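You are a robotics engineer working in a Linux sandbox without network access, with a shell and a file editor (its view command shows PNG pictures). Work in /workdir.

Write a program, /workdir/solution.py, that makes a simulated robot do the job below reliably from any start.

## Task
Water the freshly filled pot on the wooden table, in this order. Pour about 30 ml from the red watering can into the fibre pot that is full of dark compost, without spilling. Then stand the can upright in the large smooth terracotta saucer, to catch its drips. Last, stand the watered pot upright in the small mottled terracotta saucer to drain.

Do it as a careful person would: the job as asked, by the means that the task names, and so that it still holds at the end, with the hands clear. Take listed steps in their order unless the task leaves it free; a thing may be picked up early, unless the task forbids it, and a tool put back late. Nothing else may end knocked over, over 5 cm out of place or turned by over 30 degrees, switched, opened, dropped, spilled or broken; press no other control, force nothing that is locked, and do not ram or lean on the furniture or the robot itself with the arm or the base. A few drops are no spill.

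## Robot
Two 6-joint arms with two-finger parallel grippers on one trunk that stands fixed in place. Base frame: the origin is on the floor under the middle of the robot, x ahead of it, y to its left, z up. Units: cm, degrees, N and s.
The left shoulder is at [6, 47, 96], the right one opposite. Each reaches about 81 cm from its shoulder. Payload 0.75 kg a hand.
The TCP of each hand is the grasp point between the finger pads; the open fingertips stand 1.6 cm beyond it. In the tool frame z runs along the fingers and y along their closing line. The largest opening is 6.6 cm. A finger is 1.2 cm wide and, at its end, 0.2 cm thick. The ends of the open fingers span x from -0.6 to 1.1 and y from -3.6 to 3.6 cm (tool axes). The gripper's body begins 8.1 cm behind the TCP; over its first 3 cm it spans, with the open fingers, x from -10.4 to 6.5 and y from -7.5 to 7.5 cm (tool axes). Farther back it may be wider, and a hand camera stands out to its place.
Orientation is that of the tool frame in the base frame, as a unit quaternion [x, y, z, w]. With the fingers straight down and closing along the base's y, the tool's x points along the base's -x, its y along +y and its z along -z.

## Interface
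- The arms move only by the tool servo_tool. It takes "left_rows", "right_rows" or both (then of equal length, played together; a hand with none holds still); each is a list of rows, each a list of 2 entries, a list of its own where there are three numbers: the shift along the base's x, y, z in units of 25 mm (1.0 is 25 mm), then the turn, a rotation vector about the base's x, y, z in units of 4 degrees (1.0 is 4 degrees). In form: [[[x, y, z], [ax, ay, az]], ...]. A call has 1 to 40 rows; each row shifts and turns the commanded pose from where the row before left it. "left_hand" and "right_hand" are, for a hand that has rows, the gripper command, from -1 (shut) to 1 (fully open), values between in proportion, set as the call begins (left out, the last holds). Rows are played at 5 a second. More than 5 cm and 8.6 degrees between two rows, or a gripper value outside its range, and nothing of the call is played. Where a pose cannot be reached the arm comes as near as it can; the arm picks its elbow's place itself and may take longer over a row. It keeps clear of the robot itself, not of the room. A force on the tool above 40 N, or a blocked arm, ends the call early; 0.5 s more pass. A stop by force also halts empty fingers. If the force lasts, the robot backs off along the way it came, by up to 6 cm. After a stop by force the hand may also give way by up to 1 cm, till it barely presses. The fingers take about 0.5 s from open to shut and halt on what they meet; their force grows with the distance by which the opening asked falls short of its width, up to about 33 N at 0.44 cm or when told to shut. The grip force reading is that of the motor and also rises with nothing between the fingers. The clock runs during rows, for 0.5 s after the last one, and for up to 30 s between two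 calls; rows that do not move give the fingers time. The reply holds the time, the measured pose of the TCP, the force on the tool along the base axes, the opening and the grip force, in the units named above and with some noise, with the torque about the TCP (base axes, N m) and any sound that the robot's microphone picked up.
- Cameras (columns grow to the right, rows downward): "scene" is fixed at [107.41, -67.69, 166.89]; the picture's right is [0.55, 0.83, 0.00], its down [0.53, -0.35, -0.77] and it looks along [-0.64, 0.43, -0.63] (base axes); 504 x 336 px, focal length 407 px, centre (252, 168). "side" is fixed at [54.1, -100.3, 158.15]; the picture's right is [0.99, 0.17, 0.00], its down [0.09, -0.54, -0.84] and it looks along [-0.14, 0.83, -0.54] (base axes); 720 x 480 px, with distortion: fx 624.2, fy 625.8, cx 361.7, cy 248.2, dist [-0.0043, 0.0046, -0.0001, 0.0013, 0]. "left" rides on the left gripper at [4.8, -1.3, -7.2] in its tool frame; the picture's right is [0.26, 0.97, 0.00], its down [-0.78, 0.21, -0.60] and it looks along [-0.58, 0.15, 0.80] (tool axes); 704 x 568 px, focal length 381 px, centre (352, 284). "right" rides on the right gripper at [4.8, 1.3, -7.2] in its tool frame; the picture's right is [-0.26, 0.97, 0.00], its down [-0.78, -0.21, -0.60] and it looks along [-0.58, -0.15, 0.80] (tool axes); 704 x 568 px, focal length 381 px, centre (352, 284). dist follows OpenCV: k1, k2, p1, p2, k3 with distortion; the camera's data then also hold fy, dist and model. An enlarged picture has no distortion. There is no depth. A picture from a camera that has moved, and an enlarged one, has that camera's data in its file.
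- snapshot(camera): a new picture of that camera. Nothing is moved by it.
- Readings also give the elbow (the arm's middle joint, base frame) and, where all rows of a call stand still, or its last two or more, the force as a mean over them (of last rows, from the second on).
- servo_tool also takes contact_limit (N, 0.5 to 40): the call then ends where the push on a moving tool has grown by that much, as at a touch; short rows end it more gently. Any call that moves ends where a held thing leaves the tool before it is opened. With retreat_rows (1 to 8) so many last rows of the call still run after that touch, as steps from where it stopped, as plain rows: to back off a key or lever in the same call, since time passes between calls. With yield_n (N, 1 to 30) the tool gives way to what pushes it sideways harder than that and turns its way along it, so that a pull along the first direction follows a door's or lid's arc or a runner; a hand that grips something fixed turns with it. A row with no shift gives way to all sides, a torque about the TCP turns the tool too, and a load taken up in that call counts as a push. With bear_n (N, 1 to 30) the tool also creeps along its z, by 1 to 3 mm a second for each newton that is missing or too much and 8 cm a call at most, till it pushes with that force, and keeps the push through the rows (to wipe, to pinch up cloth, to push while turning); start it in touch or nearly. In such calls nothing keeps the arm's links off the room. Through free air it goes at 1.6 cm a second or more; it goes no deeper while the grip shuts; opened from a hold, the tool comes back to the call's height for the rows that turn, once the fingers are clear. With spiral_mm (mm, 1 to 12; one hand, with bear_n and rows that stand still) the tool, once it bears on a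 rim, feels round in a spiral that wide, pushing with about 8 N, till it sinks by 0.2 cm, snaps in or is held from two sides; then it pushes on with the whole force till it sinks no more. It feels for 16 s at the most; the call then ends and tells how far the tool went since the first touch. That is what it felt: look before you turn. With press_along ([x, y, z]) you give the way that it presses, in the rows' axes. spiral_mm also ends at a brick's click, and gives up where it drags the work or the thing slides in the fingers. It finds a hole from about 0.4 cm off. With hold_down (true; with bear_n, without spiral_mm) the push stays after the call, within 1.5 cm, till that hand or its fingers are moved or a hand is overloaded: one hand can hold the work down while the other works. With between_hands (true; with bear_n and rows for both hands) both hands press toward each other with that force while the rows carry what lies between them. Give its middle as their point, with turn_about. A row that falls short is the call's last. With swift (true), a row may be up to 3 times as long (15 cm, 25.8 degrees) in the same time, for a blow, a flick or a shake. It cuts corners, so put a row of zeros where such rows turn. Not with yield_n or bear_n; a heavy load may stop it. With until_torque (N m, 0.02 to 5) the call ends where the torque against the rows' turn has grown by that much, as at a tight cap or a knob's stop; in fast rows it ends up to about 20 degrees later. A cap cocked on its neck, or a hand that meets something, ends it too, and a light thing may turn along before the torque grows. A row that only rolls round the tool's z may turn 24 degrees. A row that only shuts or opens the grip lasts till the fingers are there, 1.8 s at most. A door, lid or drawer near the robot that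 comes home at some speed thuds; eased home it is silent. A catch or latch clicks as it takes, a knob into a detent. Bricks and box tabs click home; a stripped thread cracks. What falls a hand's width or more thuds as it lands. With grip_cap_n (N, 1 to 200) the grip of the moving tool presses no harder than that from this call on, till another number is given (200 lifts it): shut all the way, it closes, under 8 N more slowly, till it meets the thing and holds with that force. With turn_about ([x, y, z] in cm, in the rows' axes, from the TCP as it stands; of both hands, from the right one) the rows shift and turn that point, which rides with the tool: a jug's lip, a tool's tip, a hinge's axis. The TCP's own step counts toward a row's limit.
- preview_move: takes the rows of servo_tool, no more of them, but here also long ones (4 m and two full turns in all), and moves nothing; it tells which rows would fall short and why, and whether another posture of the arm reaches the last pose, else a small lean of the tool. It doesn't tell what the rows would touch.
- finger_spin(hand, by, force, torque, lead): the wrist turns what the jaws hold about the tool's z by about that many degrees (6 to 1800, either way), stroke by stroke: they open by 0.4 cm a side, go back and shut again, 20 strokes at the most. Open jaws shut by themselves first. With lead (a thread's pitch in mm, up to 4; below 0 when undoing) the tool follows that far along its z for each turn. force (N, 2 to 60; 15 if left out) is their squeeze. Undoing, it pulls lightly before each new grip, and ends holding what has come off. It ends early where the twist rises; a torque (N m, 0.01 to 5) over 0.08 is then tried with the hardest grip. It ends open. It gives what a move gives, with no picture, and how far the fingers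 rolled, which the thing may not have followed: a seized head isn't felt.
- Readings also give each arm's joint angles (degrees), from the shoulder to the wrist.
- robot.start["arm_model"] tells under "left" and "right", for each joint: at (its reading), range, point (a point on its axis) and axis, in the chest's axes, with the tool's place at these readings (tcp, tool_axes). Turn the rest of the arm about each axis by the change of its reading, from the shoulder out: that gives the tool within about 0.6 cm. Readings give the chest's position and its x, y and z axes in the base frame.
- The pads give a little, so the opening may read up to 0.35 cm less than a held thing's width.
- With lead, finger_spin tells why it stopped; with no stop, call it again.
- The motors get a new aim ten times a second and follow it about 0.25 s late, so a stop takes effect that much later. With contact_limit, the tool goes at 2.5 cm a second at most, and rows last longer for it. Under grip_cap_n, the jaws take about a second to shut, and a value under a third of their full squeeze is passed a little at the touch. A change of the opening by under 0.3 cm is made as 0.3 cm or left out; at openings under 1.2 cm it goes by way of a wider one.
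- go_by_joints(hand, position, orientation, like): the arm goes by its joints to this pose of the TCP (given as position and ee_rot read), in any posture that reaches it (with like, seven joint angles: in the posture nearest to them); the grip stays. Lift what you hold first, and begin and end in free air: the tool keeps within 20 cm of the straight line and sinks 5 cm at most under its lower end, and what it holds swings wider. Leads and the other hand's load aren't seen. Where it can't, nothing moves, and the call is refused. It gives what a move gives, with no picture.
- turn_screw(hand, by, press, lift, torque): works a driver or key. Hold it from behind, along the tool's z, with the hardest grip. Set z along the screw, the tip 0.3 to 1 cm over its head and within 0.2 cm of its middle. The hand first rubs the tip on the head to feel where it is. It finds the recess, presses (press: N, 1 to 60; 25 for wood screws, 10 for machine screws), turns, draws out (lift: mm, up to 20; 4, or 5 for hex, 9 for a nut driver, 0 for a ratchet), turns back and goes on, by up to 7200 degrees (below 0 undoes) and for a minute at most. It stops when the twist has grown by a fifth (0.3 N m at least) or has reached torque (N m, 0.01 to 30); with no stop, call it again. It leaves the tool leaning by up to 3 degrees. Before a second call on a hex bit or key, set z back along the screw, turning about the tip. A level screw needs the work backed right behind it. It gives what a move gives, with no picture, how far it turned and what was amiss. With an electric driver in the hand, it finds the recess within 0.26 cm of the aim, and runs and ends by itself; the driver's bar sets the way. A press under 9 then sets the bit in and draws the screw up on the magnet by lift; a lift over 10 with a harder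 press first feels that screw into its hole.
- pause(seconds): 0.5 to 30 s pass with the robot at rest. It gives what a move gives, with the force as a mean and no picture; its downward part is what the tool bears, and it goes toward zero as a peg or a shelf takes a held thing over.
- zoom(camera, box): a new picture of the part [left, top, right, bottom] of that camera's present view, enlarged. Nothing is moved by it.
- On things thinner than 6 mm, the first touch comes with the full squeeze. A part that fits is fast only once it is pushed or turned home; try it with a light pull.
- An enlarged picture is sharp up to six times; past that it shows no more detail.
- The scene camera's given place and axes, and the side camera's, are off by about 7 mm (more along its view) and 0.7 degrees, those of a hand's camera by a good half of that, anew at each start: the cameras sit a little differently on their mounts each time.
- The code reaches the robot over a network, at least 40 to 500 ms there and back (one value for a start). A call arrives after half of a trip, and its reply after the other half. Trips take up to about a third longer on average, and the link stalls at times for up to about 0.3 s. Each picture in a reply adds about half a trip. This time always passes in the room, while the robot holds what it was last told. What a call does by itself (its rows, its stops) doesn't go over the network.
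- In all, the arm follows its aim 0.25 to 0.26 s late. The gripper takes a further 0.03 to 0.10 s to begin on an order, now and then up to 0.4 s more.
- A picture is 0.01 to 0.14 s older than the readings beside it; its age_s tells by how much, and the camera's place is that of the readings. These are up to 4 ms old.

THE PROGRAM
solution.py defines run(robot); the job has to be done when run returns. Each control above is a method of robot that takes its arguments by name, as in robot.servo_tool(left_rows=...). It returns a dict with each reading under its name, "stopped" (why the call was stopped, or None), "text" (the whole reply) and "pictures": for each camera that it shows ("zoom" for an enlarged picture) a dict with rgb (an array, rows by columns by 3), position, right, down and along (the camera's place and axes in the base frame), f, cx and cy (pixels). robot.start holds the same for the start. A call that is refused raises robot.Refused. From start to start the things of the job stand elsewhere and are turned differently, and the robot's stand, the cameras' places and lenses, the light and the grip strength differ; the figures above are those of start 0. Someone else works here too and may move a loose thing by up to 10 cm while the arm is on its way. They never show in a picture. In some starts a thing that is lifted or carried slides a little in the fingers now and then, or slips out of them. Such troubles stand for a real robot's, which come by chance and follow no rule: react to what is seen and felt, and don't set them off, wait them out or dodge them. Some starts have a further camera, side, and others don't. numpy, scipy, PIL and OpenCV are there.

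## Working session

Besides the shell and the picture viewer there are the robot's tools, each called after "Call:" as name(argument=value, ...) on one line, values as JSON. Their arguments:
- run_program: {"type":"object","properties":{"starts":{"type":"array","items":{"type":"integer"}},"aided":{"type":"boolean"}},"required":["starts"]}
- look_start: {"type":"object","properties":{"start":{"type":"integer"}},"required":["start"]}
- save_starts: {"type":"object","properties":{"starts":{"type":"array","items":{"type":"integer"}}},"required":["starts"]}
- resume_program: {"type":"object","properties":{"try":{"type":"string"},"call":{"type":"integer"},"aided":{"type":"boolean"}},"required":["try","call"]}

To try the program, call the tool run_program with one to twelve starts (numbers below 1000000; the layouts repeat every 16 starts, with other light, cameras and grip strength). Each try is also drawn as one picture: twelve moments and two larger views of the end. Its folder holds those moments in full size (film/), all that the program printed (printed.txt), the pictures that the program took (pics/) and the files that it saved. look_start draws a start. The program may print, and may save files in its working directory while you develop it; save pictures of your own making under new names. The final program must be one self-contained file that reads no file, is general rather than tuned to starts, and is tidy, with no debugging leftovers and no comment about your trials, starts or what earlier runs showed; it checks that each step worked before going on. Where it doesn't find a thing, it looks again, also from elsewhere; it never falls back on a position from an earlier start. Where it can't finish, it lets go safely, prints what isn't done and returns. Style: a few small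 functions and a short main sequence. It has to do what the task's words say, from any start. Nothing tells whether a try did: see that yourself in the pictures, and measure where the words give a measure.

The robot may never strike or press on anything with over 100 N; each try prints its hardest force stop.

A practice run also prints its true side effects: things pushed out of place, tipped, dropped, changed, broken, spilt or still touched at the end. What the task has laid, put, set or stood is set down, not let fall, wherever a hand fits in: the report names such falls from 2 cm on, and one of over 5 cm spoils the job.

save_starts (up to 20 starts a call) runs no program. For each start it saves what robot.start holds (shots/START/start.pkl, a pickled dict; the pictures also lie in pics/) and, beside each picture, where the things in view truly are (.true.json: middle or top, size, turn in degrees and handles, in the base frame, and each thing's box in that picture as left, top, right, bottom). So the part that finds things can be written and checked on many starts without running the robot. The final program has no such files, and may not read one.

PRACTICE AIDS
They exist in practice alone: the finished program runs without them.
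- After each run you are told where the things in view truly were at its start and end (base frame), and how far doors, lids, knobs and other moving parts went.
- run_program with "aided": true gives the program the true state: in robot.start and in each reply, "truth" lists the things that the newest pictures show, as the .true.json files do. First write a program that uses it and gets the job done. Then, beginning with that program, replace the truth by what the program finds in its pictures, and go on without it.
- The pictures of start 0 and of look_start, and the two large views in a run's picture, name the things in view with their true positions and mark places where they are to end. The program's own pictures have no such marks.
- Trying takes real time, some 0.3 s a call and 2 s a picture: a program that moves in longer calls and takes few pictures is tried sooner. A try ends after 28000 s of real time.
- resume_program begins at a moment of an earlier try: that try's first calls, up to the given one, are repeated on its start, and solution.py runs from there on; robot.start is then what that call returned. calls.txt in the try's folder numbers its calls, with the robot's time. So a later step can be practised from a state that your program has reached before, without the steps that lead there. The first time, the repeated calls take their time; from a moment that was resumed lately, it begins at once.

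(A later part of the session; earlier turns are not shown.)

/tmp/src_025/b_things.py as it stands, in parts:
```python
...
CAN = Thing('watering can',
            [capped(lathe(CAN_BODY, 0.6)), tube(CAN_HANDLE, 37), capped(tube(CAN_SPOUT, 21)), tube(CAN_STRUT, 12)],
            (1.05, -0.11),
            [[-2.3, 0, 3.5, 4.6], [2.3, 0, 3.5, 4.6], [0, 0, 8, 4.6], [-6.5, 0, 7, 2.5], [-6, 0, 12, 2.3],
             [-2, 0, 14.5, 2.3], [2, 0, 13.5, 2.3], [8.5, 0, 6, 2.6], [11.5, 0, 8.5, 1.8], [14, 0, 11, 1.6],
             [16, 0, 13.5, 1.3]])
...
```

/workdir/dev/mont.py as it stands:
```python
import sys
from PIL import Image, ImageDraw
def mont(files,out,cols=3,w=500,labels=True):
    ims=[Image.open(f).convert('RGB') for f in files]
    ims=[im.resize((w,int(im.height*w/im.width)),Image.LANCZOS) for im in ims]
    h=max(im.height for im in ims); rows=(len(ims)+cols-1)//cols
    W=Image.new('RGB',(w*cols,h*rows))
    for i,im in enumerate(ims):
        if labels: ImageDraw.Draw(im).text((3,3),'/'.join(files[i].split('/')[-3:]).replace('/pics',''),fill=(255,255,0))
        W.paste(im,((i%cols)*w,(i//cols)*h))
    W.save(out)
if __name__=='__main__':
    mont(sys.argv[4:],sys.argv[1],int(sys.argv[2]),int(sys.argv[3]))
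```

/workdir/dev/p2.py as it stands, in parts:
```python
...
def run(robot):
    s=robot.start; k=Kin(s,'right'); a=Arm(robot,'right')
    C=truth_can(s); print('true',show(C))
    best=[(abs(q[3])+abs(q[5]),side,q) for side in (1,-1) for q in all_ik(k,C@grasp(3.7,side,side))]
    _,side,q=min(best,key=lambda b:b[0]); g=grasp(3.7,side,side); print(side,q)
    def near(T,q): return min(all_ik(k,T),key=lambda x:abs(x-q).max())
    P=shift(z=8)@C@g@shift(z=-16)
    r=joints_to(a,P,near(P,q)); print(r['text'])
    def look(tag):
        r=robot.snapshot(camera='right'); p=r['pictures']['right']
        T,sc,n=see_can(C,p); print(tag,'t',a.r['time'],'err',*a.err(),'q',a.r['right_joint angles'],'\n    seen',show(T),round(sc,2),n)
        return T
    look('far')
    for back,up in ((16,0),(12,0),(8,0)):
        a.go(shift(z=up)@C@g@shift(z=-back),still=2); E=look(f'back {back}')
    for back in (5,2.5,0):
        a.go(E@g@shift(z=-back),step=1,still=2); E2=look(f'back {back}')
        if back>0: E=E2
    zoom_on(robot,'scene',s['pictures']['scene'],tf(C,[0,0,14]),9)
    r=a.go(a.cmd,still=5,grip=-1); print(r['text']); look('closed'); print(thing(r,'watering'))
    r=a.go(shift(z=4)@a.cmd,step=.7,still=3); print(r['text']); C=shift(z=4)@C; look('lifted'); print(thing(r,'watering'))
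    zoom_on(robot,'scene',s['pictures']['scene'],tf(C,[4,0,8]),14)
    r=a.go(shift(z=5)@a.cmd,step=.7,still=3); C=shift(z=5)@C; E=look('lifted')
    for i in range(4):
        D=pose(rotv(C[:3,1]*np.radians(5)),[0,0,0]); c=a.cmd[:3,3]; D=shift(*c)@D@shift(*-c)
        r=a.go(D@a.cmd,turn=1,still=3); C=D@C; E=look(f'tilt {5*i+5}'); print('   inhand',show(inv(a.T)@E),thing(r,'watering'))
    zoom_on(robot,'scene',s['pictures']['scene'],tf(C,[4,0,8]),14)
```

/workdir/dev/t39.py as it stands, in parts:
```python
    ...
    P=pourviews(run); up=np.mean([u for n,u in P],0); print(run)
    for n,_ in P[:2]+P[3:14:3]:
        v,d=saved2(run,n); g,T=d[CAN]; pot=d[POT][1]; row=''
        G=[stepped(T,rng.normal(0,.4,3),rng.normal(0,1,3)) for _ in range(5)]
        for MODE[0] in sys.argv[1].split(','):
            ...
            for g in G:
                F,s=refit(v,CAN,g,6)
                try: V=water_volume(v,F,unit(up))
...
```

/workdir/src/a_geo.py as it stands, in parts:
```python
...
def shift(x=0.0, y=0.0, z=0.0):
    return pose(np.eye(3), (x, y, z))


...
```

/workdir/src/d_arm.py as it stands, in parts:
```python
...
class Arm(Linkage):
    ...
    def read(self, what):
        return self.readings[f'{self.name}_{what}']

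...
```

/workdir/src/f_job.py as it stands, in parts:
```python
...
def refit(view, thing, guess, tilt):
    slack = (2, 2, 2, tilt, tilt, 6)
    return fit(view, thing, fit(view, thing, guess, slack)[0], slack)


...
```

```bash
cd /workdir && python3 - <<'EOF'
s=open('dev/t39.py').read()
s=s.replace("F,s=refit(v,CAN,g,6)","F,s=max((refit(v,CAN,shift(*o)@g,6) for o in np.vstack([np.zeros(3),0.6*np.eye(3),-0.6*np.eye(3)])),key=lambda m:m[1])").replace("range(5)","range(4)").replace("P[:2]+P[3:14:3]","P[:2]+P[3:14:2]")
open('dev/t40.py','w').write(s)
EOF
time (python3 dev/t40.py rim,rimsq 027_start105 027_start121 025_start107 024_start111 > /tmp/f0 & python3 dev/t40.py rim,rimsq 027_start127 027_start123 025_start114 025_start112 >/tmp/f1; wait); cat /tmp/f0 /tmp/f1
```

```text
027_start105
  37  | rim 0.85 V 253.3~ 0.0 t 14.7 z 13.0 | rimsq 0.85 V 253.1~ 0.0 t 14.6 z 13.0
  43  | rim 0.79 V 253.2~ 0.1 t 22.3 z 11.1 | rimsq 0.80 V 253.4~ 0.1 t 22.4 z 11.1
  45  | rim 0.83 V 254.3~ 0.0 t 22.3 z 11.3 | rimsq 0.84 V 254.3~ 0.0 t 22.3 z 11.3
  47  | rim 0.83 V 254.2~ 0.0 t 22.3 z 11.3 | rimsq 0.83 V 254.6~ 0.0 t 22.3 z 11.3
  49  | rim 0.80 V 253.7~ 0.0 t 22.3 z 11.4 | rimsq 0.80 V 254.3~ 0.0 t 22.3 z 11.3
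  51  | rim 0.82 V 252.9~ 0.0 t 22.3 z 11.4 | rimsq 0.82 V 253.3~ 0.0 t 22.3 z 11.4
  53  | rim 0.79 V 253.7~ 0.0 t 22.4 z 11.3 | rimsq 0.80 V 254.5~ 0.0 t 22.4 z 11.3
  55  | rim 0.78 V 253.2~ 0.0 t 22.4 z 11.2 | rimsq 0.79 V 253.6~ 0.0 t 22.4 z 11.2
027_start121
  39  | rim 0.86 V 255.2~ 0.0 t 13.4 z 12.9 | rimsq 0.87 V 255.0~ 0.0 t 13.4 z 12.9
  43  | rim 0.84 V 256.3~ 0.0 t 23.7 z 10.4 | rimsq 0.84 V 256.0~ 0.0 t 23.7 z 10.4
  45  | rim 0.82 V 256.6~ 0.1 t 23.4 z 9.7 | rimsq 0.82 V 256.6~ 0.0 t 23.5 z 9.8
  47  | rim 0.83 V 256.6~ 0.0 t 23.5 z 9.8 | rimsq 0.83 V 256.6~ 0.0 t 23.5 z 9.8
  49  | rim 0.80 V 256.5~ 0.0 t 23.5 z 9.8 | rimsq 0.79 V 256.6~ 0.0 t 23.5 z 9.8
  51  | rim 0.83 V 257.4~ 0.0 t 23.3 z 9.8 | rimsq 0.83 V 257.5~ 0.4 t 23.2 z 9.8
  56  | rim 0.82 V 253.2~ 0.0 t 21.2 z 11.7 | rimsq 0.82 V 253.4~ 0.0 t 21.2 z 11.7
  58  | rim 0.80 V 252.9~ 0.3 t 21.8 z 11.5 | rimsq 0.81 V 253.3~ 0.7 t 21.8 z 11.5
025_start107
  34  | rim 0.91 V 256.9~ 0.0 t 15.3 z 12.3 | rimsq 0.91 V 256.9~ 0.0 t 15.3 z 12.3
  39  | rim 0.86 V 254.8~ 0.0 t 23.7 z 10.3 | rimsq 0.86 V 254.5~ 0.0 t 23.7 z 10.3
  41  | rim 0.87 V 254.9~ 0.0 t 24.1 z 9.9 | rimsq 0.88 V 254.9~ 0.1 t 24.1 z 9.9
  43  | rim 0.90 V 255.4~ 0.2 t 24.1 z 9.9 | rimsq 0.88 V 255.2~ 0.2 t 24.1 z 10.0
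  45  | rim 0.91 V 250.9~ 0.0 t 24.1 z 10.2 | rimsq 0.90 V 251.0~ 0.0 t 24.1 z 10.2
  47  | rim 0.89 V 240.4~ 1.7 t 24.3 z 10.1 | rimsq 0.88 V 239.6~ 0.5 t 24.3 z 10.2
  49  | rim 0.88 V 229.3~ 0.0 t 24.3 z 10.1 | rimsq 0.88 V 229.6~ 0.0 t 24.3 z 10.1
024_start111
  19  | rim 0.89 V 262.5~ 0.0 t 14.3 z 12.9 | rimsq 0.88 V 262.6~ 0.0 t 14.3 z 12.9
  24  | rim 0.91 V 262.6~ 0.0 t 23.8 z 10.6 | rimsq 0.90 V 262.4~ 0.0 t 23.8 z 10.6
  26  | rim 0.90 V 261.4~ 0.1 t 23.8 z 10.4 | rimsq 0.90 V 261.7~ 0.0 t 23.9 z 10.4
  28  | rim 0.89 V 264.4~ 0.0 t 23.5 z 10.6 | rimsq 0.88 V 263.7~ 0.6 t 23.5 z 10.6
  30  | rim 0.89 V 257.6~ 0.1 t 23.5 z 10.7 | rimsq 0.89 V 256.9~ 0.1 t 23.6 z 10.7
  32  | rim 0.91 V 257.3~ 0.0 t 23.7 z 10.5 | rimsq 0.90 V 257.3~ 0.0 t 23.7 z 10.5
  34  | rim 0.89 V 249.0~ 0.0 t 23.3 z 10.5 | rimsq 0.89 V 249.1~ 0.0 t 23.4 z 10.5
  36  | rim 0.89 V 239.9~ 0.0 t 23.7 z 10.7 | rimsq 0.89 V 240.1~ 0.0 t 23.7 z 10.8
027_start127
  37  | rim 0.88 V 254.1~ 0.0 t 14.4 z 12.5 | rimsq 0.88 V 254.2~ 0.0 t 14.4 z 12.5
  42  | rim 0.92 V 252.5~ 0.0 t 24.2 z 10.5 | rimsq 0.91 V 252.8~ 0.0 t 24.2 z 10.5
  44  | rim 0.87 V 243.0~ 0.0 t 25.1 z 10.3 | rimsq 0.87 V 243.1~ 0.0 t 25.1 z 10.3
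  46  | rim 0.88 V 231.4~ 0.0 t 24.9 z 10.4 | rimsq 0.88 V 231.6~ 0.0 t 24.8 z 10.4
  48  | rim 0.91 V 221.0~ 0.0 t 25.0 z 10.3 | rimsq 0.91 V 221.2~ 0.0 t 25.0 z 10.3
027_start123
  36  | rim 0.89 V 256.1~ 0.0 t 14.0 z 12.8 | rimsq 0.88 V 255.7~ 0.0 t 14.0 z 12.9
  41  | rim 0.87 V 255.0~ 0.1 t 24.4 z 10.2 | rimsq 0.87 V 255.5~ 0.1 t 24.3 z 10.3
  43  | rim 0.87 V 256.9~ 0.0 t 24.3 z 10.1 | rimsq 0.86 V 257.6~ 0.0 t 24.3 z 10.1
  45  | rim 0.84 V 255.6~ 0.0 t 24.3 z 10.4 | rimsq 0.84 V 255.9~ 0.2 t 24.2 z 10.4
  47  | rim 0.86 V 247.8~ 0.0 t 24.4 z 10.4 | rimsq 0.86 V 248.0~ 0.2 t 24.4 z 10.4
  49  | rim 0.88 V 238.5~ 0.0 t 24.3 z 10.4 | rimsq 0.87 V 239.8~ 0.4 t 24.3 z 10.4
  51  | rim 0.85 V 240.2~ 4.7 t 24.3 z 10.4 | rimsq 0.88 V 237.9~ 0.0 t 24.3 z 10.6
  53  | rim 0.87 V 230.5~ 0.0 t 24.3 z 10.3 | rimsq 0.86 V 231.0~ 0.0 t 24.4 z 10.3
025_start114
  35  | rim 0.88 V 254.5~ 0.0 t 15.1 z 12.9 | rimsq 0.88 V 254.4~ 0.0 t 15.1 z 12.9
  41  | rim 0.88 V 254.2~ 0.1 t 24.4 z 10.4 | rimsq 0.88 V 254.5~ 0.0 t 24.4 z 10.4
  43  | rim 0.88 V 254.8~ 0.1 t 24.6 z 10.5 | rimsq 0.88 V 255.0~ 0.0 t 24.6 z 10.5
  45  | rim 0.89 V 251.0~ 0.3 t 24.9 z 9.9 | rimsq 0.89 V 250.8~ 0.4 t 24.9 z 9.9
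  47  | rim 0.89 V 242.3~ 0.1 t 24.8 z 10.3 | rimsq 0.87 V 242.1~ 0.0 t 24.8 z 10.3
  49  | rim 0.89 V 230.7~ 0.3 t 24.7 z 10.4 | rimsq 0.88 V 230.3~ 0.1 t 24.8 z 10.4
  51  | rim 0.84 V 229.5~ 7.2 t 23.8 z 10.4 | rimsq 0.84 V 230.2~ 7.9 t 23.8 z 10.4
025_start112
  34  | rim 0.85 V 263.9~ 0.3 t 15.1 z 13.2 | rimsq 0.85 V 263.5~ 0.1 t 15.1 z 13.2
  40  | rim 0.86 V 269.1~ 0.2 t 24.7 z 10.7 | rimsq 0.86 V 269.2~ 0.2 t 24.7 z 10.7
  42  | rim 0.91 V 256.2~ 3.1 t 24.9 z 10.2 | rimsq 0.91 V 259.1~ 2.7 t 24.8 z 10.0
  44  | rim 0.89 V 241.5~ 0.0 t 25.4 z 10.5 | rimsq 0.88 V 241.7~ 0.1 t 25.4 z 10.5
  48  | rim 0.92 V 240.2~ 0.0 t 23.5 z 10.5 | rimsq 0.91 V 240.6~ 0.1 t 23.5 z 10.6
  50  | rim 0.91 V 235.4~ 0.2 t 23.9 z 10.3 | rimsq 0.91 V 235.6~ 0.3 t 24.0 z 10.3
  52  | rim 0.92 V 232.6~ 0.0 t 24.1 z 10.5 | rimsq 0.91 V 233.1~ 0.4 t 24.1 z 10.5
  54  | rim 0.91 V 235.2~ 0.8 t 24.3 z 10.6 | rimsq 0.91 V 235.6~ 0.0 t 24.4 z 10.7
real	1m27.150s
user	2m42.803s
sys	0m0.338s
```

```bash
cd /workdir && grep -n -B22 -A12 "Setback" runs/027_start123/log.txt | cut -c1-220; echo; grep -n -B6 -A1 "Setback" runs/027_start121/log.txt | cut -c1-220;  grep -n -B18 -A1 "Setback" runs/027_start112/log.txt | cut -c1-220
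```

```text
98- 128.9 steady_volume 232.5 lip [-1.21 -0.06 10.29]
99- 141.7 find large saucer [ 36.5  -20.11] 0 [0.94, 0.38, 0.98, 0.24, 0.75, 0.84]
100- 141.7 plan_seat [ 36.5  -20.11  85.8 ] ypr [103.4   0.    0. ] q [  56.  -11.  142. -123.   56.   71.]
101- 154.6 watch [-76.  -1.  97.  35.  43.  74.] eye [30. -2. 26.]
102- 154.6   see#63 waterin [ 35.91 -20.03  89.02] ypr [111.2  -4.3   8.6] [0.78, 0.69] off 1.5 d 38 L
103- 154.6   see#64 waterin [ 35.77 -22.91  90.98] ypr [104.4   4.3   0.2] [0.47, 0.98] off 2.7 d 136 L
104- 154.6   see#65 waterin [ 36.86 -21.57  90.13] ypr [103.7   4.8  -0.5] [0.94, 0.94] off 1.3 d 108 L
105- 154.6 vertical [-0.08 -0.    1.  ] by arm [-0.01 -0.    1.  ]
106- 154.6   see#63 large s [ 36.15 -17.84  84.57] ypr [8.3 9.4 1.2] [0.6, 0.6, 0.0, 0.62, 0.51, 0.0, 0.55, 0.54, 0.64] off 2.2 d 39 L
107- 154.6 aim load in target [-1.26  1.71  4.49] ypr [-0.   4.6 -0.2]
108- 159.3 bring err [ 0.05 -0.07  0.01 -0.45 -0.33 -0.17] width 0.61
109- 159.3   see#66 waterin [ 36.99 -18.01  88.77] ypr [112.2  -8.6   8.5] [0.58] off 0.3 d 37 T
110- 159.3   see#66 large s [ 36.09 -17.62  84.77] ypr [15.4  8.8  2.8] [0.63] off 0.3 d 39 T
111- 159.3 aim load in target [-0.06 -0.07  4.11] ypr [-0.   0.5 -0.1]
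112- 161.8 bring err [ 0.09 -0.11  0.14 -0.55 -0.26 -0.07] width 0.61
113- 161.8   see#67 waterin [ 36.75 -18.28  86.35] ypr [114.   -6.9   8.1] [0.65] off 0.5 d 38 T
114- 161.8   see#67 large s [ 36.2  -17.97  84.44] ypr [26.7  8.6  2.6] [0.8] off 0.5 d 39 T
115- 161.8 aim load in target [-0.19 -0.08  2.01] ypr [-0.   2.5 -0.3]
116- 161.8 aim load in target [-0.19 -0.08  2.01] ypr [-0.   2.5 -0.3]
117- 176.3 set_down [ 37.61 -18.23  87.05] ypr [102.7  -9.4   1.8]
118- 176.3   see#68 large s [ 36.42 -18.2   84.21] ypr [30.5  8.3  0.8] [0.85] off 0.4 d 39 T
119- 176.3   see#68 waterin [ 36.42 -18.13  84.64] ypr [112.9  -8.6   7.6] [0.62] off 0.6 d 39 T
120:Setback: the watering can does not stand well in the large saucer.
121- 187.6 find watering can [ 37.88 -19.51] 103 [0.96, 0.58, 0.58, 0.97, 0.33, 0.4, 0.97, 0.88]
122- 187.6 plan_grasp [-2.9  0.  15.8] ypr [-180.   16.  -90.] q [  92.  -13.  157.   81.  -83. -109.]
123- 200.5   see#73 waterin [ 37.21 -19.21  85.14] ypr [102.2  -4.    3. ] [0.95, 0.95] off 0.8 d 16 L
124- 204.9   see#74 waterin [ 37.31 -19.2   85.43] ypr [101.8  -4.2   2.3] [0.93] off 0.3 d 14 T
125- 207.6   see#75 waterin [ 37.19 -19.12  85.66] ypr [101.9  -4.3   2.6] [0.95] off 0.3 d 10 T
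126- 213.5   see#76 waterin [ 37.11 -19.07  85.86] ypr [102.4  -3.9   2.6] [0.93] off 0.2 d 6 T
127- 225.3 pick width 0.68 force 27.1 tool in thing [-2.84 -0.46 15.64] ypr [179.9  16.6 -89.8] bias [0.   0.   0.86] ypr [ 0.  -3.9  2.6] mount [-0.2  -0.27 -0.63] 1.00
128- 225.3 find large saucer [ 36.49 -20.06] 0 [0.85, 0.36, 0.89, 0.25, 0.74, 0.77]
129- 225.3 plan_seat [ 36.49 -20.06  85.8 ] ypr [162.4   0.    0. ] q [ 15.   0. 128. -70. -63. -22.]
130- 239.7 watch [-78.  12.  92.  49.  43.  63.] eye [25. -0. 21.]
131- 239.7   see#81 waterin [ 37.22 -18.53  89.36] ypr [169.2  -5.4   6.3] [0.97, 0.96] off 2.2 d 31 L
132- 239.7   see#82 waterin [ 35.93 -21.06  90.82] ypr [163.6  -0.4   1.1] [0.29, 0.91] off 1.2 d 137 L

175- 155.6 bring err [0.05 0.06 0.02 0.22 0.06 0.3 ] width 0.59
176- 155.6   see#83 waterin [ 61.62 -21.94  91.57] ypr [107.2  23.9  -2.2] [0.76, 0.76, 0.76, 0.27, 0.0, 0.57, 0.0, 0.75, 0.75, 0.52, 0.75, 0.47, 0.44, 0.58, 0.67] off 1.9 d 45 T
177- 155.6   see#83 filled  [54.22 -0.19 88.6 ] ypr [-41.9  -2.8   2.5] [0.8] off 0.1 d 40 T
178- 158.0 bring err [-0.05 -0.08 -0.07  0.29  0.1  -0.25] width 0.59
179- 158.0   see#84 waterin [ 59.75 -20.97  94.58] ypr [105.8  24.3  -4.6] [0.89, 0.89, 0.89] off 1.9 d 41 T
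180- 158.0   see#84 filled  [54.17 -0.16 88.61] ypr [-42.7  -2.4   2.6] [0.81] off 0.1 d 40 T
181:Setback: the spout does not come to rest over the pot.
182- 173.1 find filled pot [54.88 -0.45] 0 [0.91, 0.56, 0.29, 0.98, 0.3, 0.11, 0.87, 0.87]
183- 185.9 watch [ -55.   27.   51.   11.   41. -147.] eye [ 8. 15. 29.]
184- 185.9   see#89 waterin [ 64.07 -22.1   91.85] ypr [108.4   7.   -1.5] [0.28, 0.61, 0.11, 0.14, 0.64, 0.22, 0.52, 0.09, 0.66, 0.35, 0.36, 0.26, 0.54, 0.1] off 2.5 d 41 L
185:Setback: the watering can does not show where it should.
186- 200.3 find filled pot [53.22 -0.17] 0 [0.87, 0.53, 0.37, 0.98, 0.23, 0.0, 0.88, 0.92]
187- 212.7 watch [ -56.   15.   65.    2.   32. -135.] eye [ 9. 17. 34.]
188- 212.7   see#94 waterin [ 64.33 -21.51  89.58] ypr [107.9   5.4  -2.7] [0.41, 0.53, 0.3, 0.15, 0.42, 0.23, 0.55, 0.11, 0.47, 0.38, 0.42, 0.26, 0.52, 0.19] off 4.6 d 51 L
189:Setback: the watering can does not show where it should.
190- 226.4 find filled pot [53.23 -0.2 ] 0 [0.9, 0.24, 0.19, 0.98, 0.36, 0.16, 0.88, 0.89]
--
203- 245.1   see#104 waterin [ 66.26 -13.1   88.86] ypr [130.6  11.2  -2.1] [0.37, 0.92] off 2.7 d 53 L
204- 245.1   see#105 waterin [ 66.99 -14.87  90.96] ypr [131.1  14.5   0.3] [0.44, 0.89] off 2.7 d 83 L
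205- 245.1   see#106 waterin [ 68.21 -15.4   90.63] ypr [131.8  14.6  -0.4] [0.14, 0.97] off 3.1 d 109 L
206- 245.1 vertical [-0.25 -0.    0.97] by arm [-0.37  0.    0.93]
207- 245.1   see#104 filled  [52.41  2.93 86.37] ypr [-0.6 -0.   3.3] [0.22, 0.89] off 4.4 d 46 L
208- 245.1 water_volume FAILS the waterline does not show
209:Setback: the waterline does not show.
210- 258.7 find filled pot [54.87 -0.45] 0 [0.92, 0.3, 0.31, 1.0, 0.2, 0.2, 0.86, 0.86]
211:Setback: the right arm stopped: stopped in row 4 (right hand): the force on the tool passed its limit at 40 N (the readings are from after the stop); the commanded pose is now the measured one.
212- 271.6 find filled pot [53.22 -0.17] 0 [0.91, 0.52, 0.42, 0.98, 0.22, 0.0, 0.88, 0.91]
61- 102.5 bring err [-0.12 -0.02 -1.05 -0.59  0.45 -0.14] width 0.71
62- 102.5   see#49 waterin [ 61.58 -10.69  91.22] ypr [98.1 19.9 -1.5] [0.85] off 0.6 d 41 T
63- 102.5   see#49 filled  [59.31 11.19 88.12] ypr [-11.9  -1.4   2.5] [0.68] off 0.2 d 40 T
64- 104.8 bring err [ 0.07 -0.08  0.25  0.2  -0.22 -0.29] width 0.71
65- 104.8   see#50 waterin [ 63.27 -11.69  90.45] ypr [96.7 22.  -2.1] [0.76, 0.76, 0.8] off 1.6 d 43 T
66- 104.8   see#50 filled  [59.24 11.22 88.38] ypr [-13.5  -2.7   3.5] [0.68] off 0.3 d 39 T
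67- 108.9 bring err [ 0.03  0.16  0.1   0.65 -0.26 -0.07] width 0.71
68- 108.9   see#51 waterin [ 61.47 -10.44  93.58] ypr [95.1 21.3 -4.2] [0.86, 0.86, 0.83] off 1.2 d 39 T
69- 108.9   see#51 filled  [59.26 11.23 88.21] ypr [-14.5  -2.    3.3] [0.66] off 0.2 d 40 T
70- 115.3 bring err [ 0.13  0.18  0.44  0.42 -0.42 -0.01] width 0.71
71- 115.3   see#52 waterin [ 61.78 -10.95  92.93] ypr [95.9 20.2 -2.9] [0.89] off 0.1 d 40 T
72- 115.3   see#52 filled  [59.28 11.21 88.21] ypr [-15.6  -1.9   2.9] [0.71] off 0.0 d 40 T
73- 118.9 bring err [-0.02  0.   -0.05 -0.13 -0.15 -0.19] width 0.71
74- 118.9   see#53 waterin [ 61.98 -11.24  91.31] ypr [95.3 21.9 -2.5] [0.86] off 0.3 d 42 T
75- 118.9   see#53 filled  [59.29 11.2  88.23] ypr [-17.   -2.2   3. ] [0.7] off 0.0 d 40 T
76- 121.0 bring err [-0.02  0.06  0.03  0.26 -0.12  0.01] width 0.71
77- 121.0   see#54 waterin [ 61.53 -10.99  91.85] ypr [95.5 20.9 -2.6] [0.87] off 0.2 d 41 T
78- 121.0   see#54 filled  [59.29 11.26 88.25] ypr [-17.9  -1.7   3.6] [0.68] off 0.1 d 40 T
79:Setback: the spout does not come to rest over the pot.
80- 136.4 find filled pot [60.54  9.58] 0 [0.79, 0.32, 0.23, 0.81, 0.09, 0.16, 0.73, 0.85]
```

```bash
cd /workdir && python3 dev/mont.py my/a.png 3 620 runs/027_start123/v06{3,6,7,8}.jpg runs/027_start121/v089.jpg runs/027_start121/v104.jpg; sed -n 210,260p runs/027_start121/log.txt | cut -c1-200; grep -E "^ (25[89]|26[01])\." runs/027_start121/arm.txt | cut -c1-330;  grep -E "^ *(9[0-9]|1[01][0-9]|12[0-2])\." runs/027_start112/arm.txt | cut -c1-330
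```

```text
 258.7 find filled pot [54.87 -0.45] 0 [0.92, 0.3, 0.31, 1.0, 0.2, 0.2, 0.86, 0.86]
Setback: the right arm stopped: stopped in row 4 (right hand): the force on the tool passed its limit at 40 N (the readings are from after the stop); the commanded pose is now the measured one.
 271.6 find filled pot [53.22 -0.17] 0 [0.91, 0.52, 0.42, 0.98, 0.22, 0.0, 0.88, 0.91]
 286.5 watch [ -56.   22.   52.   -2.   38. -129.] eye [ 7. 17. 34.]
 286.5   see#115 waterin [ 60.18 -21.79  92.53] ypr [103.8   8.3   0.2] [0.36, 0.37, 0.65, 0.35, 0.15, 0.33, 0.67, 0.09, 0.61, 0.33, 0.91] off 1.9 d 47 L
 286.5   see#116 waterin [ 58.32 -21.49  90.79] ypr [103.7   8.4   3.2] [0.5, 0.88] off 2.7 d 85 L
 286.5   see#117 waterin [ 59.71 -22.14  90.66] ypr [104.3   8.4   2.8] [0.41, 0.99] off 2.3 d 116 L
 286.5 vertical [-0.15  0.05  0.99] by arm [-0.27  0.    0.96]
 286.5   see#115 filled  [54.23 -0.08 88.66] ypr [-0.3 -3.2  0.4] [0.18, 0.84] off 2.5 d 40 L
 290.6 bring err [ 0.02 -0.14  0.18 -0.4  -0.4   0.18] width 0.38
 290.6   see#118 waterin [ 59.6  -21.01  91.94] ypr [105.7  13.9  -2.8] [0.81, 0.81, 0.8] off 1.5 d 47 T
 290.6   see#118 filled  [54.22 -0.1  88.65] ypr [-0.9 -3.4  0.1] [0.85] off 0.0 d 40 T
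 292.2 bring err [-0.03 -0.15 -0.06 -0.36 -0.02  0.3 ] width 0.38
 292.2   see#119 waterin [ 59.89 -20.35  92.16] ypr [105.8  15.7  -2.7] [0.84] off 0.2 d 47 T
 292.2   see#119 filled  [54.19 -0.09 88.71] ypr [-1.4 -3.6  0.3] [0.82] off 0.1 d 40 T
 293.9   see#120 waterin [ 60.43 -19.92  91.57] ypr [107.   14.1  -3.1] [0.71, 0.64, 0.19, 0.27, 0.44, 0.23, 0.35, 0.22, 0.6, 0.68, 0.39, 0.54, 0.64, 0.25] off 1.9 d 49 L
 293.9   see#121 waterin [ 57.42 -19.87  91.62] ypr [104.4  16.9  -0.2] [0.46, 0.93] off 2.8 d 85 L
 293.9   see#122 waterin [ 58.6  -20.58  91.17] ypr [104.9  16.8  -1.1] [0.45, 0.97] off 2.7 d 116 L
 293.9 vertical [-0.29 -0.01  0.96] by arm [-0.41 -0.05  0.91]
 293.9   see#120 filled  [54.21  0.02 88.69] ypr [-2.4 -2.9  0.7] [0.13, 0.82] off 3.6 d 41 L
 293.9 water_volume V 263.4 tilt 16.9 lat 27 fwd 22 n 24/33 x -4.0..-1.4 slope -9.7
 297.1 bring err [ 0.09 -0.01 -0.01 -0.33  0.03  0.38] width 0.38
 297.1   see#123 waterin [ 60.45 -21.59  93.99] ypr [105.7  24.3  -2.7] [0.87, 0.87, 0.87] off 1.1 d 48 T
 297.1   see#123 filled  [54.26  0.01 88.62] ypr [-4.9 -2.8  0.3] [0.82] off 0.1 d 41 T
 301.9 bring err [ 0.29  0.04  0.26  0.29 -0.32 -0.13] width 0.38
 301.9   see#124 waterin [ 61.18 -21.64  92.2 ] ypr [106.   20.7  -2.8] [0.82] off 0.4 d 50 T
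 301.9   see#124 filled  [54.27  0.05 88.66] ypr [-7.3 -2.7  0.8] [0.84] off 0.1 d 41 T
 305.1 bring err [-0.15 -0.17 -0.15 -0.06  0.36 -0.15] width 0.38
 305.1   see#125 waterin [ 60.52 -21.65  91.96] ypr [106.   21.6  -2.1] [0.86] off 0.1 d 50 T
 305.1   see#125 filled  [54.24  0.02 88.71] ypr [-9.6 -2.7  0.8] [0.77] off 0.1 d 41 T
 305.1   see#126 waterin [ 60.53 -21.65  91.94] ypr [106.   21.7  -2.2] [0.86] off 0.0 d 50 T
 305.1   see#126 filled  [54.25  0.02 88.71] ypr [-12.2  -2.8   0.7] [0.76] off 0.0 d 41 T
 305.1 water_volume V 260.6 tilt 24.5 lat 27 fwd 15 n 22/28 x -2.6..-0.1 slope -2.7
 305.1   see#127 waterin [ 60.54 -21.64  91.93] ypr [106.1  21.5  -2.1] [0.86] off 0.0 d 50 T
 305.1   see#127 filled  [54.26  0.03 88.68] ypr [-14.5  -2.7   0.9] [0.85] off 0.0 d 41 T
 305.1 water_volume V 252.3 tilt 24.4 lat 27 fwd 15 n 22/30 x -2.5..0.0 slope -7.3
 305.1   see#128 waterin [ 60.37 -21.67  92.15] ypr [105.6  22.   -2.2] [0.81] off 0.3 d 50 T
 305.1   see#128 filled  [54.23  0.05 88.76] ypr [-16.8  -2.6   1.4] [0.82] off 0.1 d 41 T
 305.1 water_volume V 255.5 tilt 24.9 lat 27 fwd 14 n 21/29 x -2.4..0.1 slope -6.9
 305.1   see#129 waterin [ 60.27 -21.66  92.26] ypr [105.4  22.1  -2.3] [0.77] off 0.1 d 50 T
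 305.1   see#129 filled  [54.19  0.04 88.84] ypr [-19.1  -2.8   1.7] [0.82] off 0.1 d 41 T
 305.1 water_volume V 255.0 tilt 25.0 lat 27 fwd 14 n 21/30 x -2.4..0.1 slope -5.0
 305.1 steady_volume 255.2 lip [-1.17  0.08  9.95]
 312.4 burst rest 24.4 tilt 33.6 s 1.77 poured~ 29.4
 312.4   see#130 waterin [ 60.44 -21.72  91.81] ypr [106.5  21.8  -1.7] [0.85] off 0.4 d 50 T
 312.4   see#130 filled  [54.27  0.08 88.64] ypr [-21.3  -2.3   1.5] [0.74] off 0.2 d 42 T
 312.4 water_volume V 256.6 tilt 24.6 lat 27 fwd 15 n 21/27 x -2.5..0.0 slope -5.2
 312.4   see#131 waterin [ 60.41 -21.74  91.83] ypr [106.4  21.9  -1.7] [0.84] off 0.0 d 50 T
 312.4   see#131 filled  [54.23  0.1  88.7 ] ypr [-23.4  -2.2   1.8] [0.77] off 0.1 d 41 T
 312.4 water_volume V 256.8 tilt 24.7 lat 27 fwd 14 n 21/27 x -2.5..-0.1 slope -4.0
 312.4 steady_volume 256.7 lip [-1.37  0.27  9.78]
 258.7 r 8 q [ 15.8  46.   58.9 -79.4 -42.4  -1.1] e [0. 0. 0. 0. 0. 0.] way [-1 -1  1 -1 -1 -1] trim [ 0.03  0.53  0.19 -0.01  0.43  0.26] xyz [ 0.   -0.02  0.05] fk [ 0.   -0.02  0.05] w 0.38 F [-26.2, -6.9, -1.5] {}
 260.9 r 8 q [ 16.7  42.7  65.5 -72.7 -37.9  -7.9] e [0. 0. 0. 0. 0. 0.] way [ 1 -1  1  1 -1 -1] trim [ 0.03  0.53  0.19 -0.01  0.43  0.26] xyz [-0.01  0.03 -0.01] fk [-0.01  0.03 -0.01] w 0.38 F [-21.0, -6.6, -0.4] {}
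  95.8 r 24 q [  45.3   36.3   68.1 -107.2   38.9   13.1] e [ 0.04  0.07 -0.49  0.23 -0.24  0.19] way [-1 -1  1 -1 -1  1] trim [ 0.04  0.47  0.03  0.43  0.   -0.61] xyz [-0.05 -0.07 -0.15] fk [-0.03  0.07  0.07] w 0.71 F [14.0, 15.2, -9.3] {}
  98.7 r 1 q [  45.5   35.9   68.3 -107.1   39.1   12.9] e [ 0.21  0.2  -0.49  0.13  0.08  0.19] way [ 1 -1  1  1  1 -1] trim [ 0.04  0.47  0.03  0.43  0.   -0.61] xyz [ 0.03 -0.22 -0.11] fk [-0.03  0.03  0.03] w 0.71 F [18.2, 16.3, -6.0] {}
 100.0 r 1 q [  45.5   35.9   68.3 -107.1   39.1   12.9] e [-0.09  0.2   0.31 -0.17 -0.02  0.59] way [ 1  0  0  1  1 -1] trim [ 0.17  0.59 -0.27  0.43  0.   -0.61] xyz [-0.04  0.02  0.46] fk [ 0.03 -0.04  0.02] w 0.71 F [-10.6, -12.1, -6.6] {}
 101.3 r 1 q [  45.5   35.9   68.3 -107.1   39.1   12.9] e [-0.29 -0.8   0.51 -0.97 -0.42  0.69] way [1 1 1 1 1 0] trim [ 0.17  0.71 -0.08  0.43  0.   -0.26] xyz [-0.01  0.23 -0.73] fk [-0.01 -0.02 -0.03] w 0.71 F [-5.5, -7.8, -0.1] {}
 102.5 r 1 q [  45.5   35.9   68.3 -107.1   39.1   12.9] e [-0.19 -0.8  -0.39  0.43 -0.52 -0.51] way [0 0 1 0 1 1] trim [-0.01  0.23  0.22 -0.15  0.    0.16] xyz [ 0.01  0.14 -1.1 ] fk [ 0.04 -0.   -0.  ] w 0.71 F [16.2, 17.0, -4.7] {}
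 104.8 r 2 q [  45.2   37.8   66.9 -108.4   39.2   12.5] e [-0.02  0.08  0.14 -0.04 -0.41  0.05] way [-1  1 -1 -1  1 -1] trim [-0.01  0.23  0.22 -0.15  0.    0.16] xyz [ 0.03 -0.13  0.26] fk [ 0.02 -0.01  0.01] w 0.71 F [-15.7, -14.2, -1.9] {}
 107.7 r 4 q [  46.6   35.4   66.8 -105.4   40.2    9.6] e [-0.04 -0.31  0.89 -0.32 -0.1   0.58] way [ 1 -1 -1  1  1 -1] trim [-0.01  0.23  0.22 -0.15  0.    0.16] xyz [0.1  0.09 0.3 ] fk [ 0.   -0.02  0.02] w 0.71 F [1.6, -0.3, -11.8] {}
 108.9 r 1 q [  46.6   35.4   66.8 -105.4   40.2    9.6] e [-0.04 -0.01  0.09  0.18 -0.4  -0.62] way [ 1 -1  0  1  1  0] trim [-0.01  0.04  0.76 -0.15  0.    0.51] xyz [-0.04 -0.02  0.14] fk [-0.03  0.05 -0.  ] w 0.71 F [18.7, 19.2, -3.9] {}
 111.3 r 2 q [  45.5   35.5   67.7 -105.1   39.1   10.7] e [ 0.1   0.17 -1.12  0.67 -0.17 -1.22] way [-1  1  1  1 -1  1] trim [-0.01  0.04  0.76 -0.15  0.    0.51] xyz [-0.01 -0.3  -0.49] fk [ 0.05 -0.06  0.03] w 0.71 F [2.9, 4.4, 1.6] {}
 112.7 r 1 q [  45.5   35.5   67.7 -105.1   39.1   10.7] e [ 0.2   0.07 -0.72  0.17 -0.17 -0.12] way [-1  1  0  1 -1  0] trim [-0.01  0.15  0.08  0.25  0.   -0.22] xyz [ 0.03 -0.26 -0.39] fk [-0.04  0.06  0.04] w 0.71 F [-14.6, -13.0, -4.4] {}
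 114.1 r 1 q [  45.5   35.5   67.7 -105.1   39.1   10.7] e [-0.1   0.07  0.58  0.07 -0.17 -0.12] way [ 0  1 -1  1 -1  0] trim [ 0.11  0.15 -0.35  0.25  0.   -0.22] xyz [0.03 0.06 0.51] fk [ 0.06 -0.02 -0.06] w 0.71 F [-11.2, -11.5, -3.7] {}
 115.3 r 1 q [  45.5   35.5   67.7 -105.1   39.1   10.7] e [-0.1   0.07  0.48 -0.03 -0.17  0.08] way [ 0  1  0  1 -1  0] trim [ 0.11  0.15 -0.    0.25  0.   -0.22] xyz [0.02 0.06 0.47] fk [ 0.05 -0.01 -0.  ] w 0.71 F [3.6, 2.3, 1.3] {}
 117.6 r 2 q [  45.5   36.4   67.9 -106.4   39.4   11.8] e [-0.15  0.26 -0.21  0.16 -0.5  -0.09] way [-1  1  1 -1  1  1] trim [ 0.11  0.15 -0.    0.25  0.   -0.22] xyz [-0.14 -0.06  0.26] fk [0.   0.   0.02] w 0.71 F [2.5, 2.5, 2.6] {}
 118.9 r 1 q [  45.5   36.4   67.9 -106.4   39.4   11.8] e [-0.15 -0.14 -0.01  0.16 -0.5   0.01] way [-1  1  0 -1  0  1] trim [ 0.02  0.3  -0.13  0.25 -0.3  -0.22] xyz [-0.05  0.04 -0.06] fk [0.01 0.02 0.01] w 0.71 F [-16.4, -14.0, -3.5] {}
 121.0 r 1 q [  45.8   35.6   68.6 -106.2   39.9   12.2] e [-0.01  0.15 -0.24  0.44 -0.1  -0.58] way [ 1 -1  1  1  1  1] trim [ 0.02  0.3  -0.13  0.25 -0.3  -0.22] xyz [-0.05 -0.01  0.05] fk [-0.    0.03 -0.04] w 0.71 F [18.8, 17.5, -5.0] {}
```

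View /workdir/my/a.png

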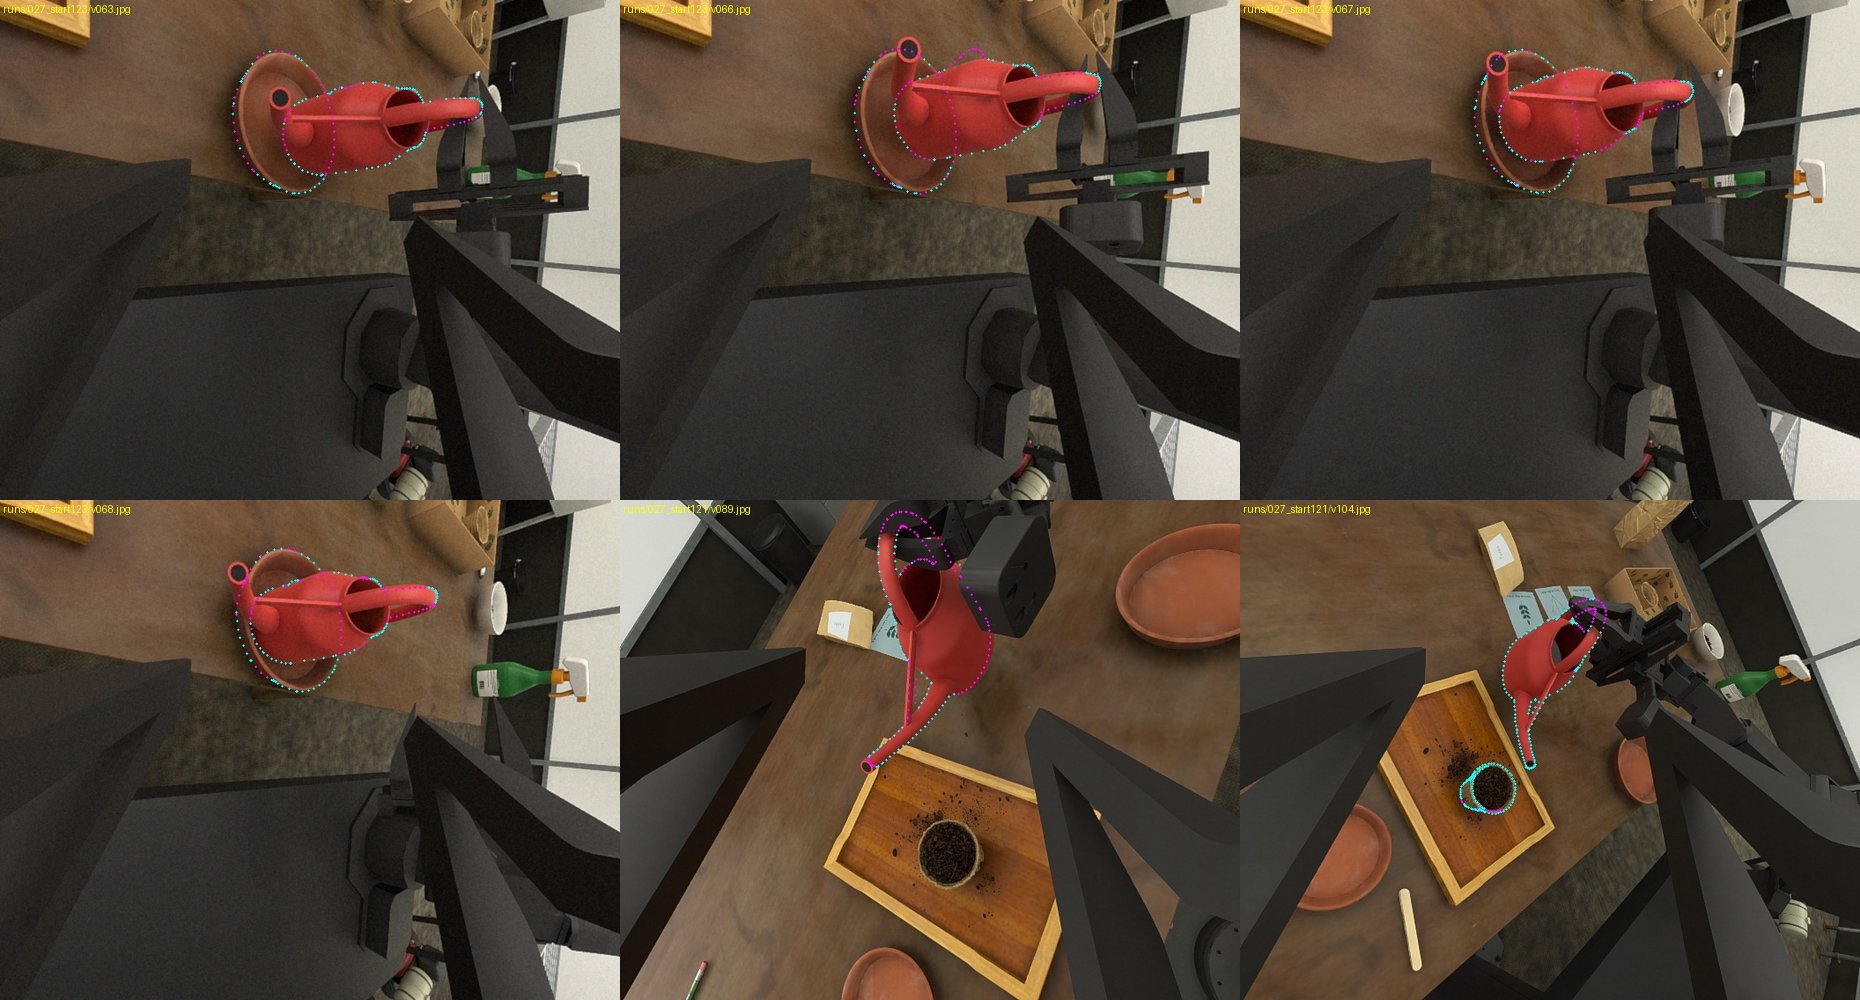

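```bash
cd /workdir && awk '{for(i=1;i<=NF;i++) if($i=="w") print $1,$2,$3,$(i+1),$(i+3),$(i+4),$(i+5)}' runs/027_start121/arm.txt | awk '$2=="r"' | awk '{d=$4-p; if (d>0.025||d<-0.025) print; p=$4}'; for r in runs/02[457]*; do echo -n "$r "; awk '{for(i=1;i<=NF;i++) if($i=="w" && $2=="r" && $(i+1)<1.6) print $(i+1)}' $r/arm.txt | uniq | tr '\n' ' '; echo; done; python3 dev/mont.py my/a.png 3 620 runs/027_start121/v0{34,35}_raw.png runs/027_start121/v105_raw.png runs/027_start121/v1{06,16,17}_raw.png runs/027_start121/v{039,094,120}_raw.png
```

```text
18.6 r 8 6.61 [3.8, -1.6, 4.1]
24.3 r 7 3.8 [11.2, 0.1, -5.4]
32.3 r 7 0.79 [-8.5, 0.0, 2.9]
33.9 r 4 0.7 [4.8, 1.7, -10.9]
99.6 r 19 0.61 [13.4, 12.8, -7.4]
205.2 r 16 0.56 [-13.4, -9.4, -1.3]
225.4 r 16 0.38 [-23.8, -3.6, -4.0]
375.8 r 5 0.32 [2.3, 0.8, 4.9]
380.2 r 7 3.76 [1.0, 1.4, 8.1]
383.2 r 11 3.83 [1.0, 2.4, -9.4]
385.6 r 7 6.61 [0.3, 1.4, -9.0]
runs/024_start100 0.73 0.72 
runs/024_start101 0.6 0.63 0.6 
runs/024_start102 0.71 0.7 0.71 0.7 0.61 0.58 
runs/024_start103 0.65 0.57 0.47 
runs/024_start104 0.82 0.8 0.75 
runs/024_start105 
runs/024_start106 0.57 0.59 0.57 
runs/024_start107 
runs/024_start108 0.66 0.63 0.59 0.63 
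runs/024_start109 0.65 0.62 0.6 0.55 0.53 0.5 0.53 0.45 
runs/024_start110 0.68 
runs/024_start111 0.72 0.7 
runs/025_start104 0.6 0.57 0.55 
runs/025_start105 0.61 
runs/025_start107 0.75 0.73 
runs/025_start108 0.63 0.59 
runs/025_start112 0.71 0.68 
runs/025_start113 0.65 
runs/025_start114 0.71 0.65 0.61 0.54 
runs/025_start115 0.95 0.77 0.73 
runs/025_start116 0.7 0.64 0.61 0.93 0.84 0.75 
runs/025_start117 0.7 0.58 
runs/025_start118 0.69 0.67 0.56 0.54 
runs/025_start119 0.69 0.59 0.53 
runs/027_start105 0.65 
runs/027_start112 0.71 0.7 0.71 0.7 0.71 0.7 0.71 0.7 0.66 
runs/027_start116 0.72 
runs/027_start118 0.69 0.67 0.56 0.54 
runs/027_start120 0.62 
runs/027_start121 0.79 0.7 0.68 0.61 0.59 0.61 0.59 0.61 0.56 0.38 0.32 
runs/027_start122 0.59 0.56 0.45 0.38 
runs/027_start123 0.68 0.61 0.68 0.61 
runs/027_start124 0.7 
runs/027_start125 0.54 0.51 0.54 0.51 0.54 0.51 0.54 0.51 
runs/027_start126 0.7 0.67 0.55 0.49 0.43 
runs/027_start127 0.97 0.88 0.86 
```

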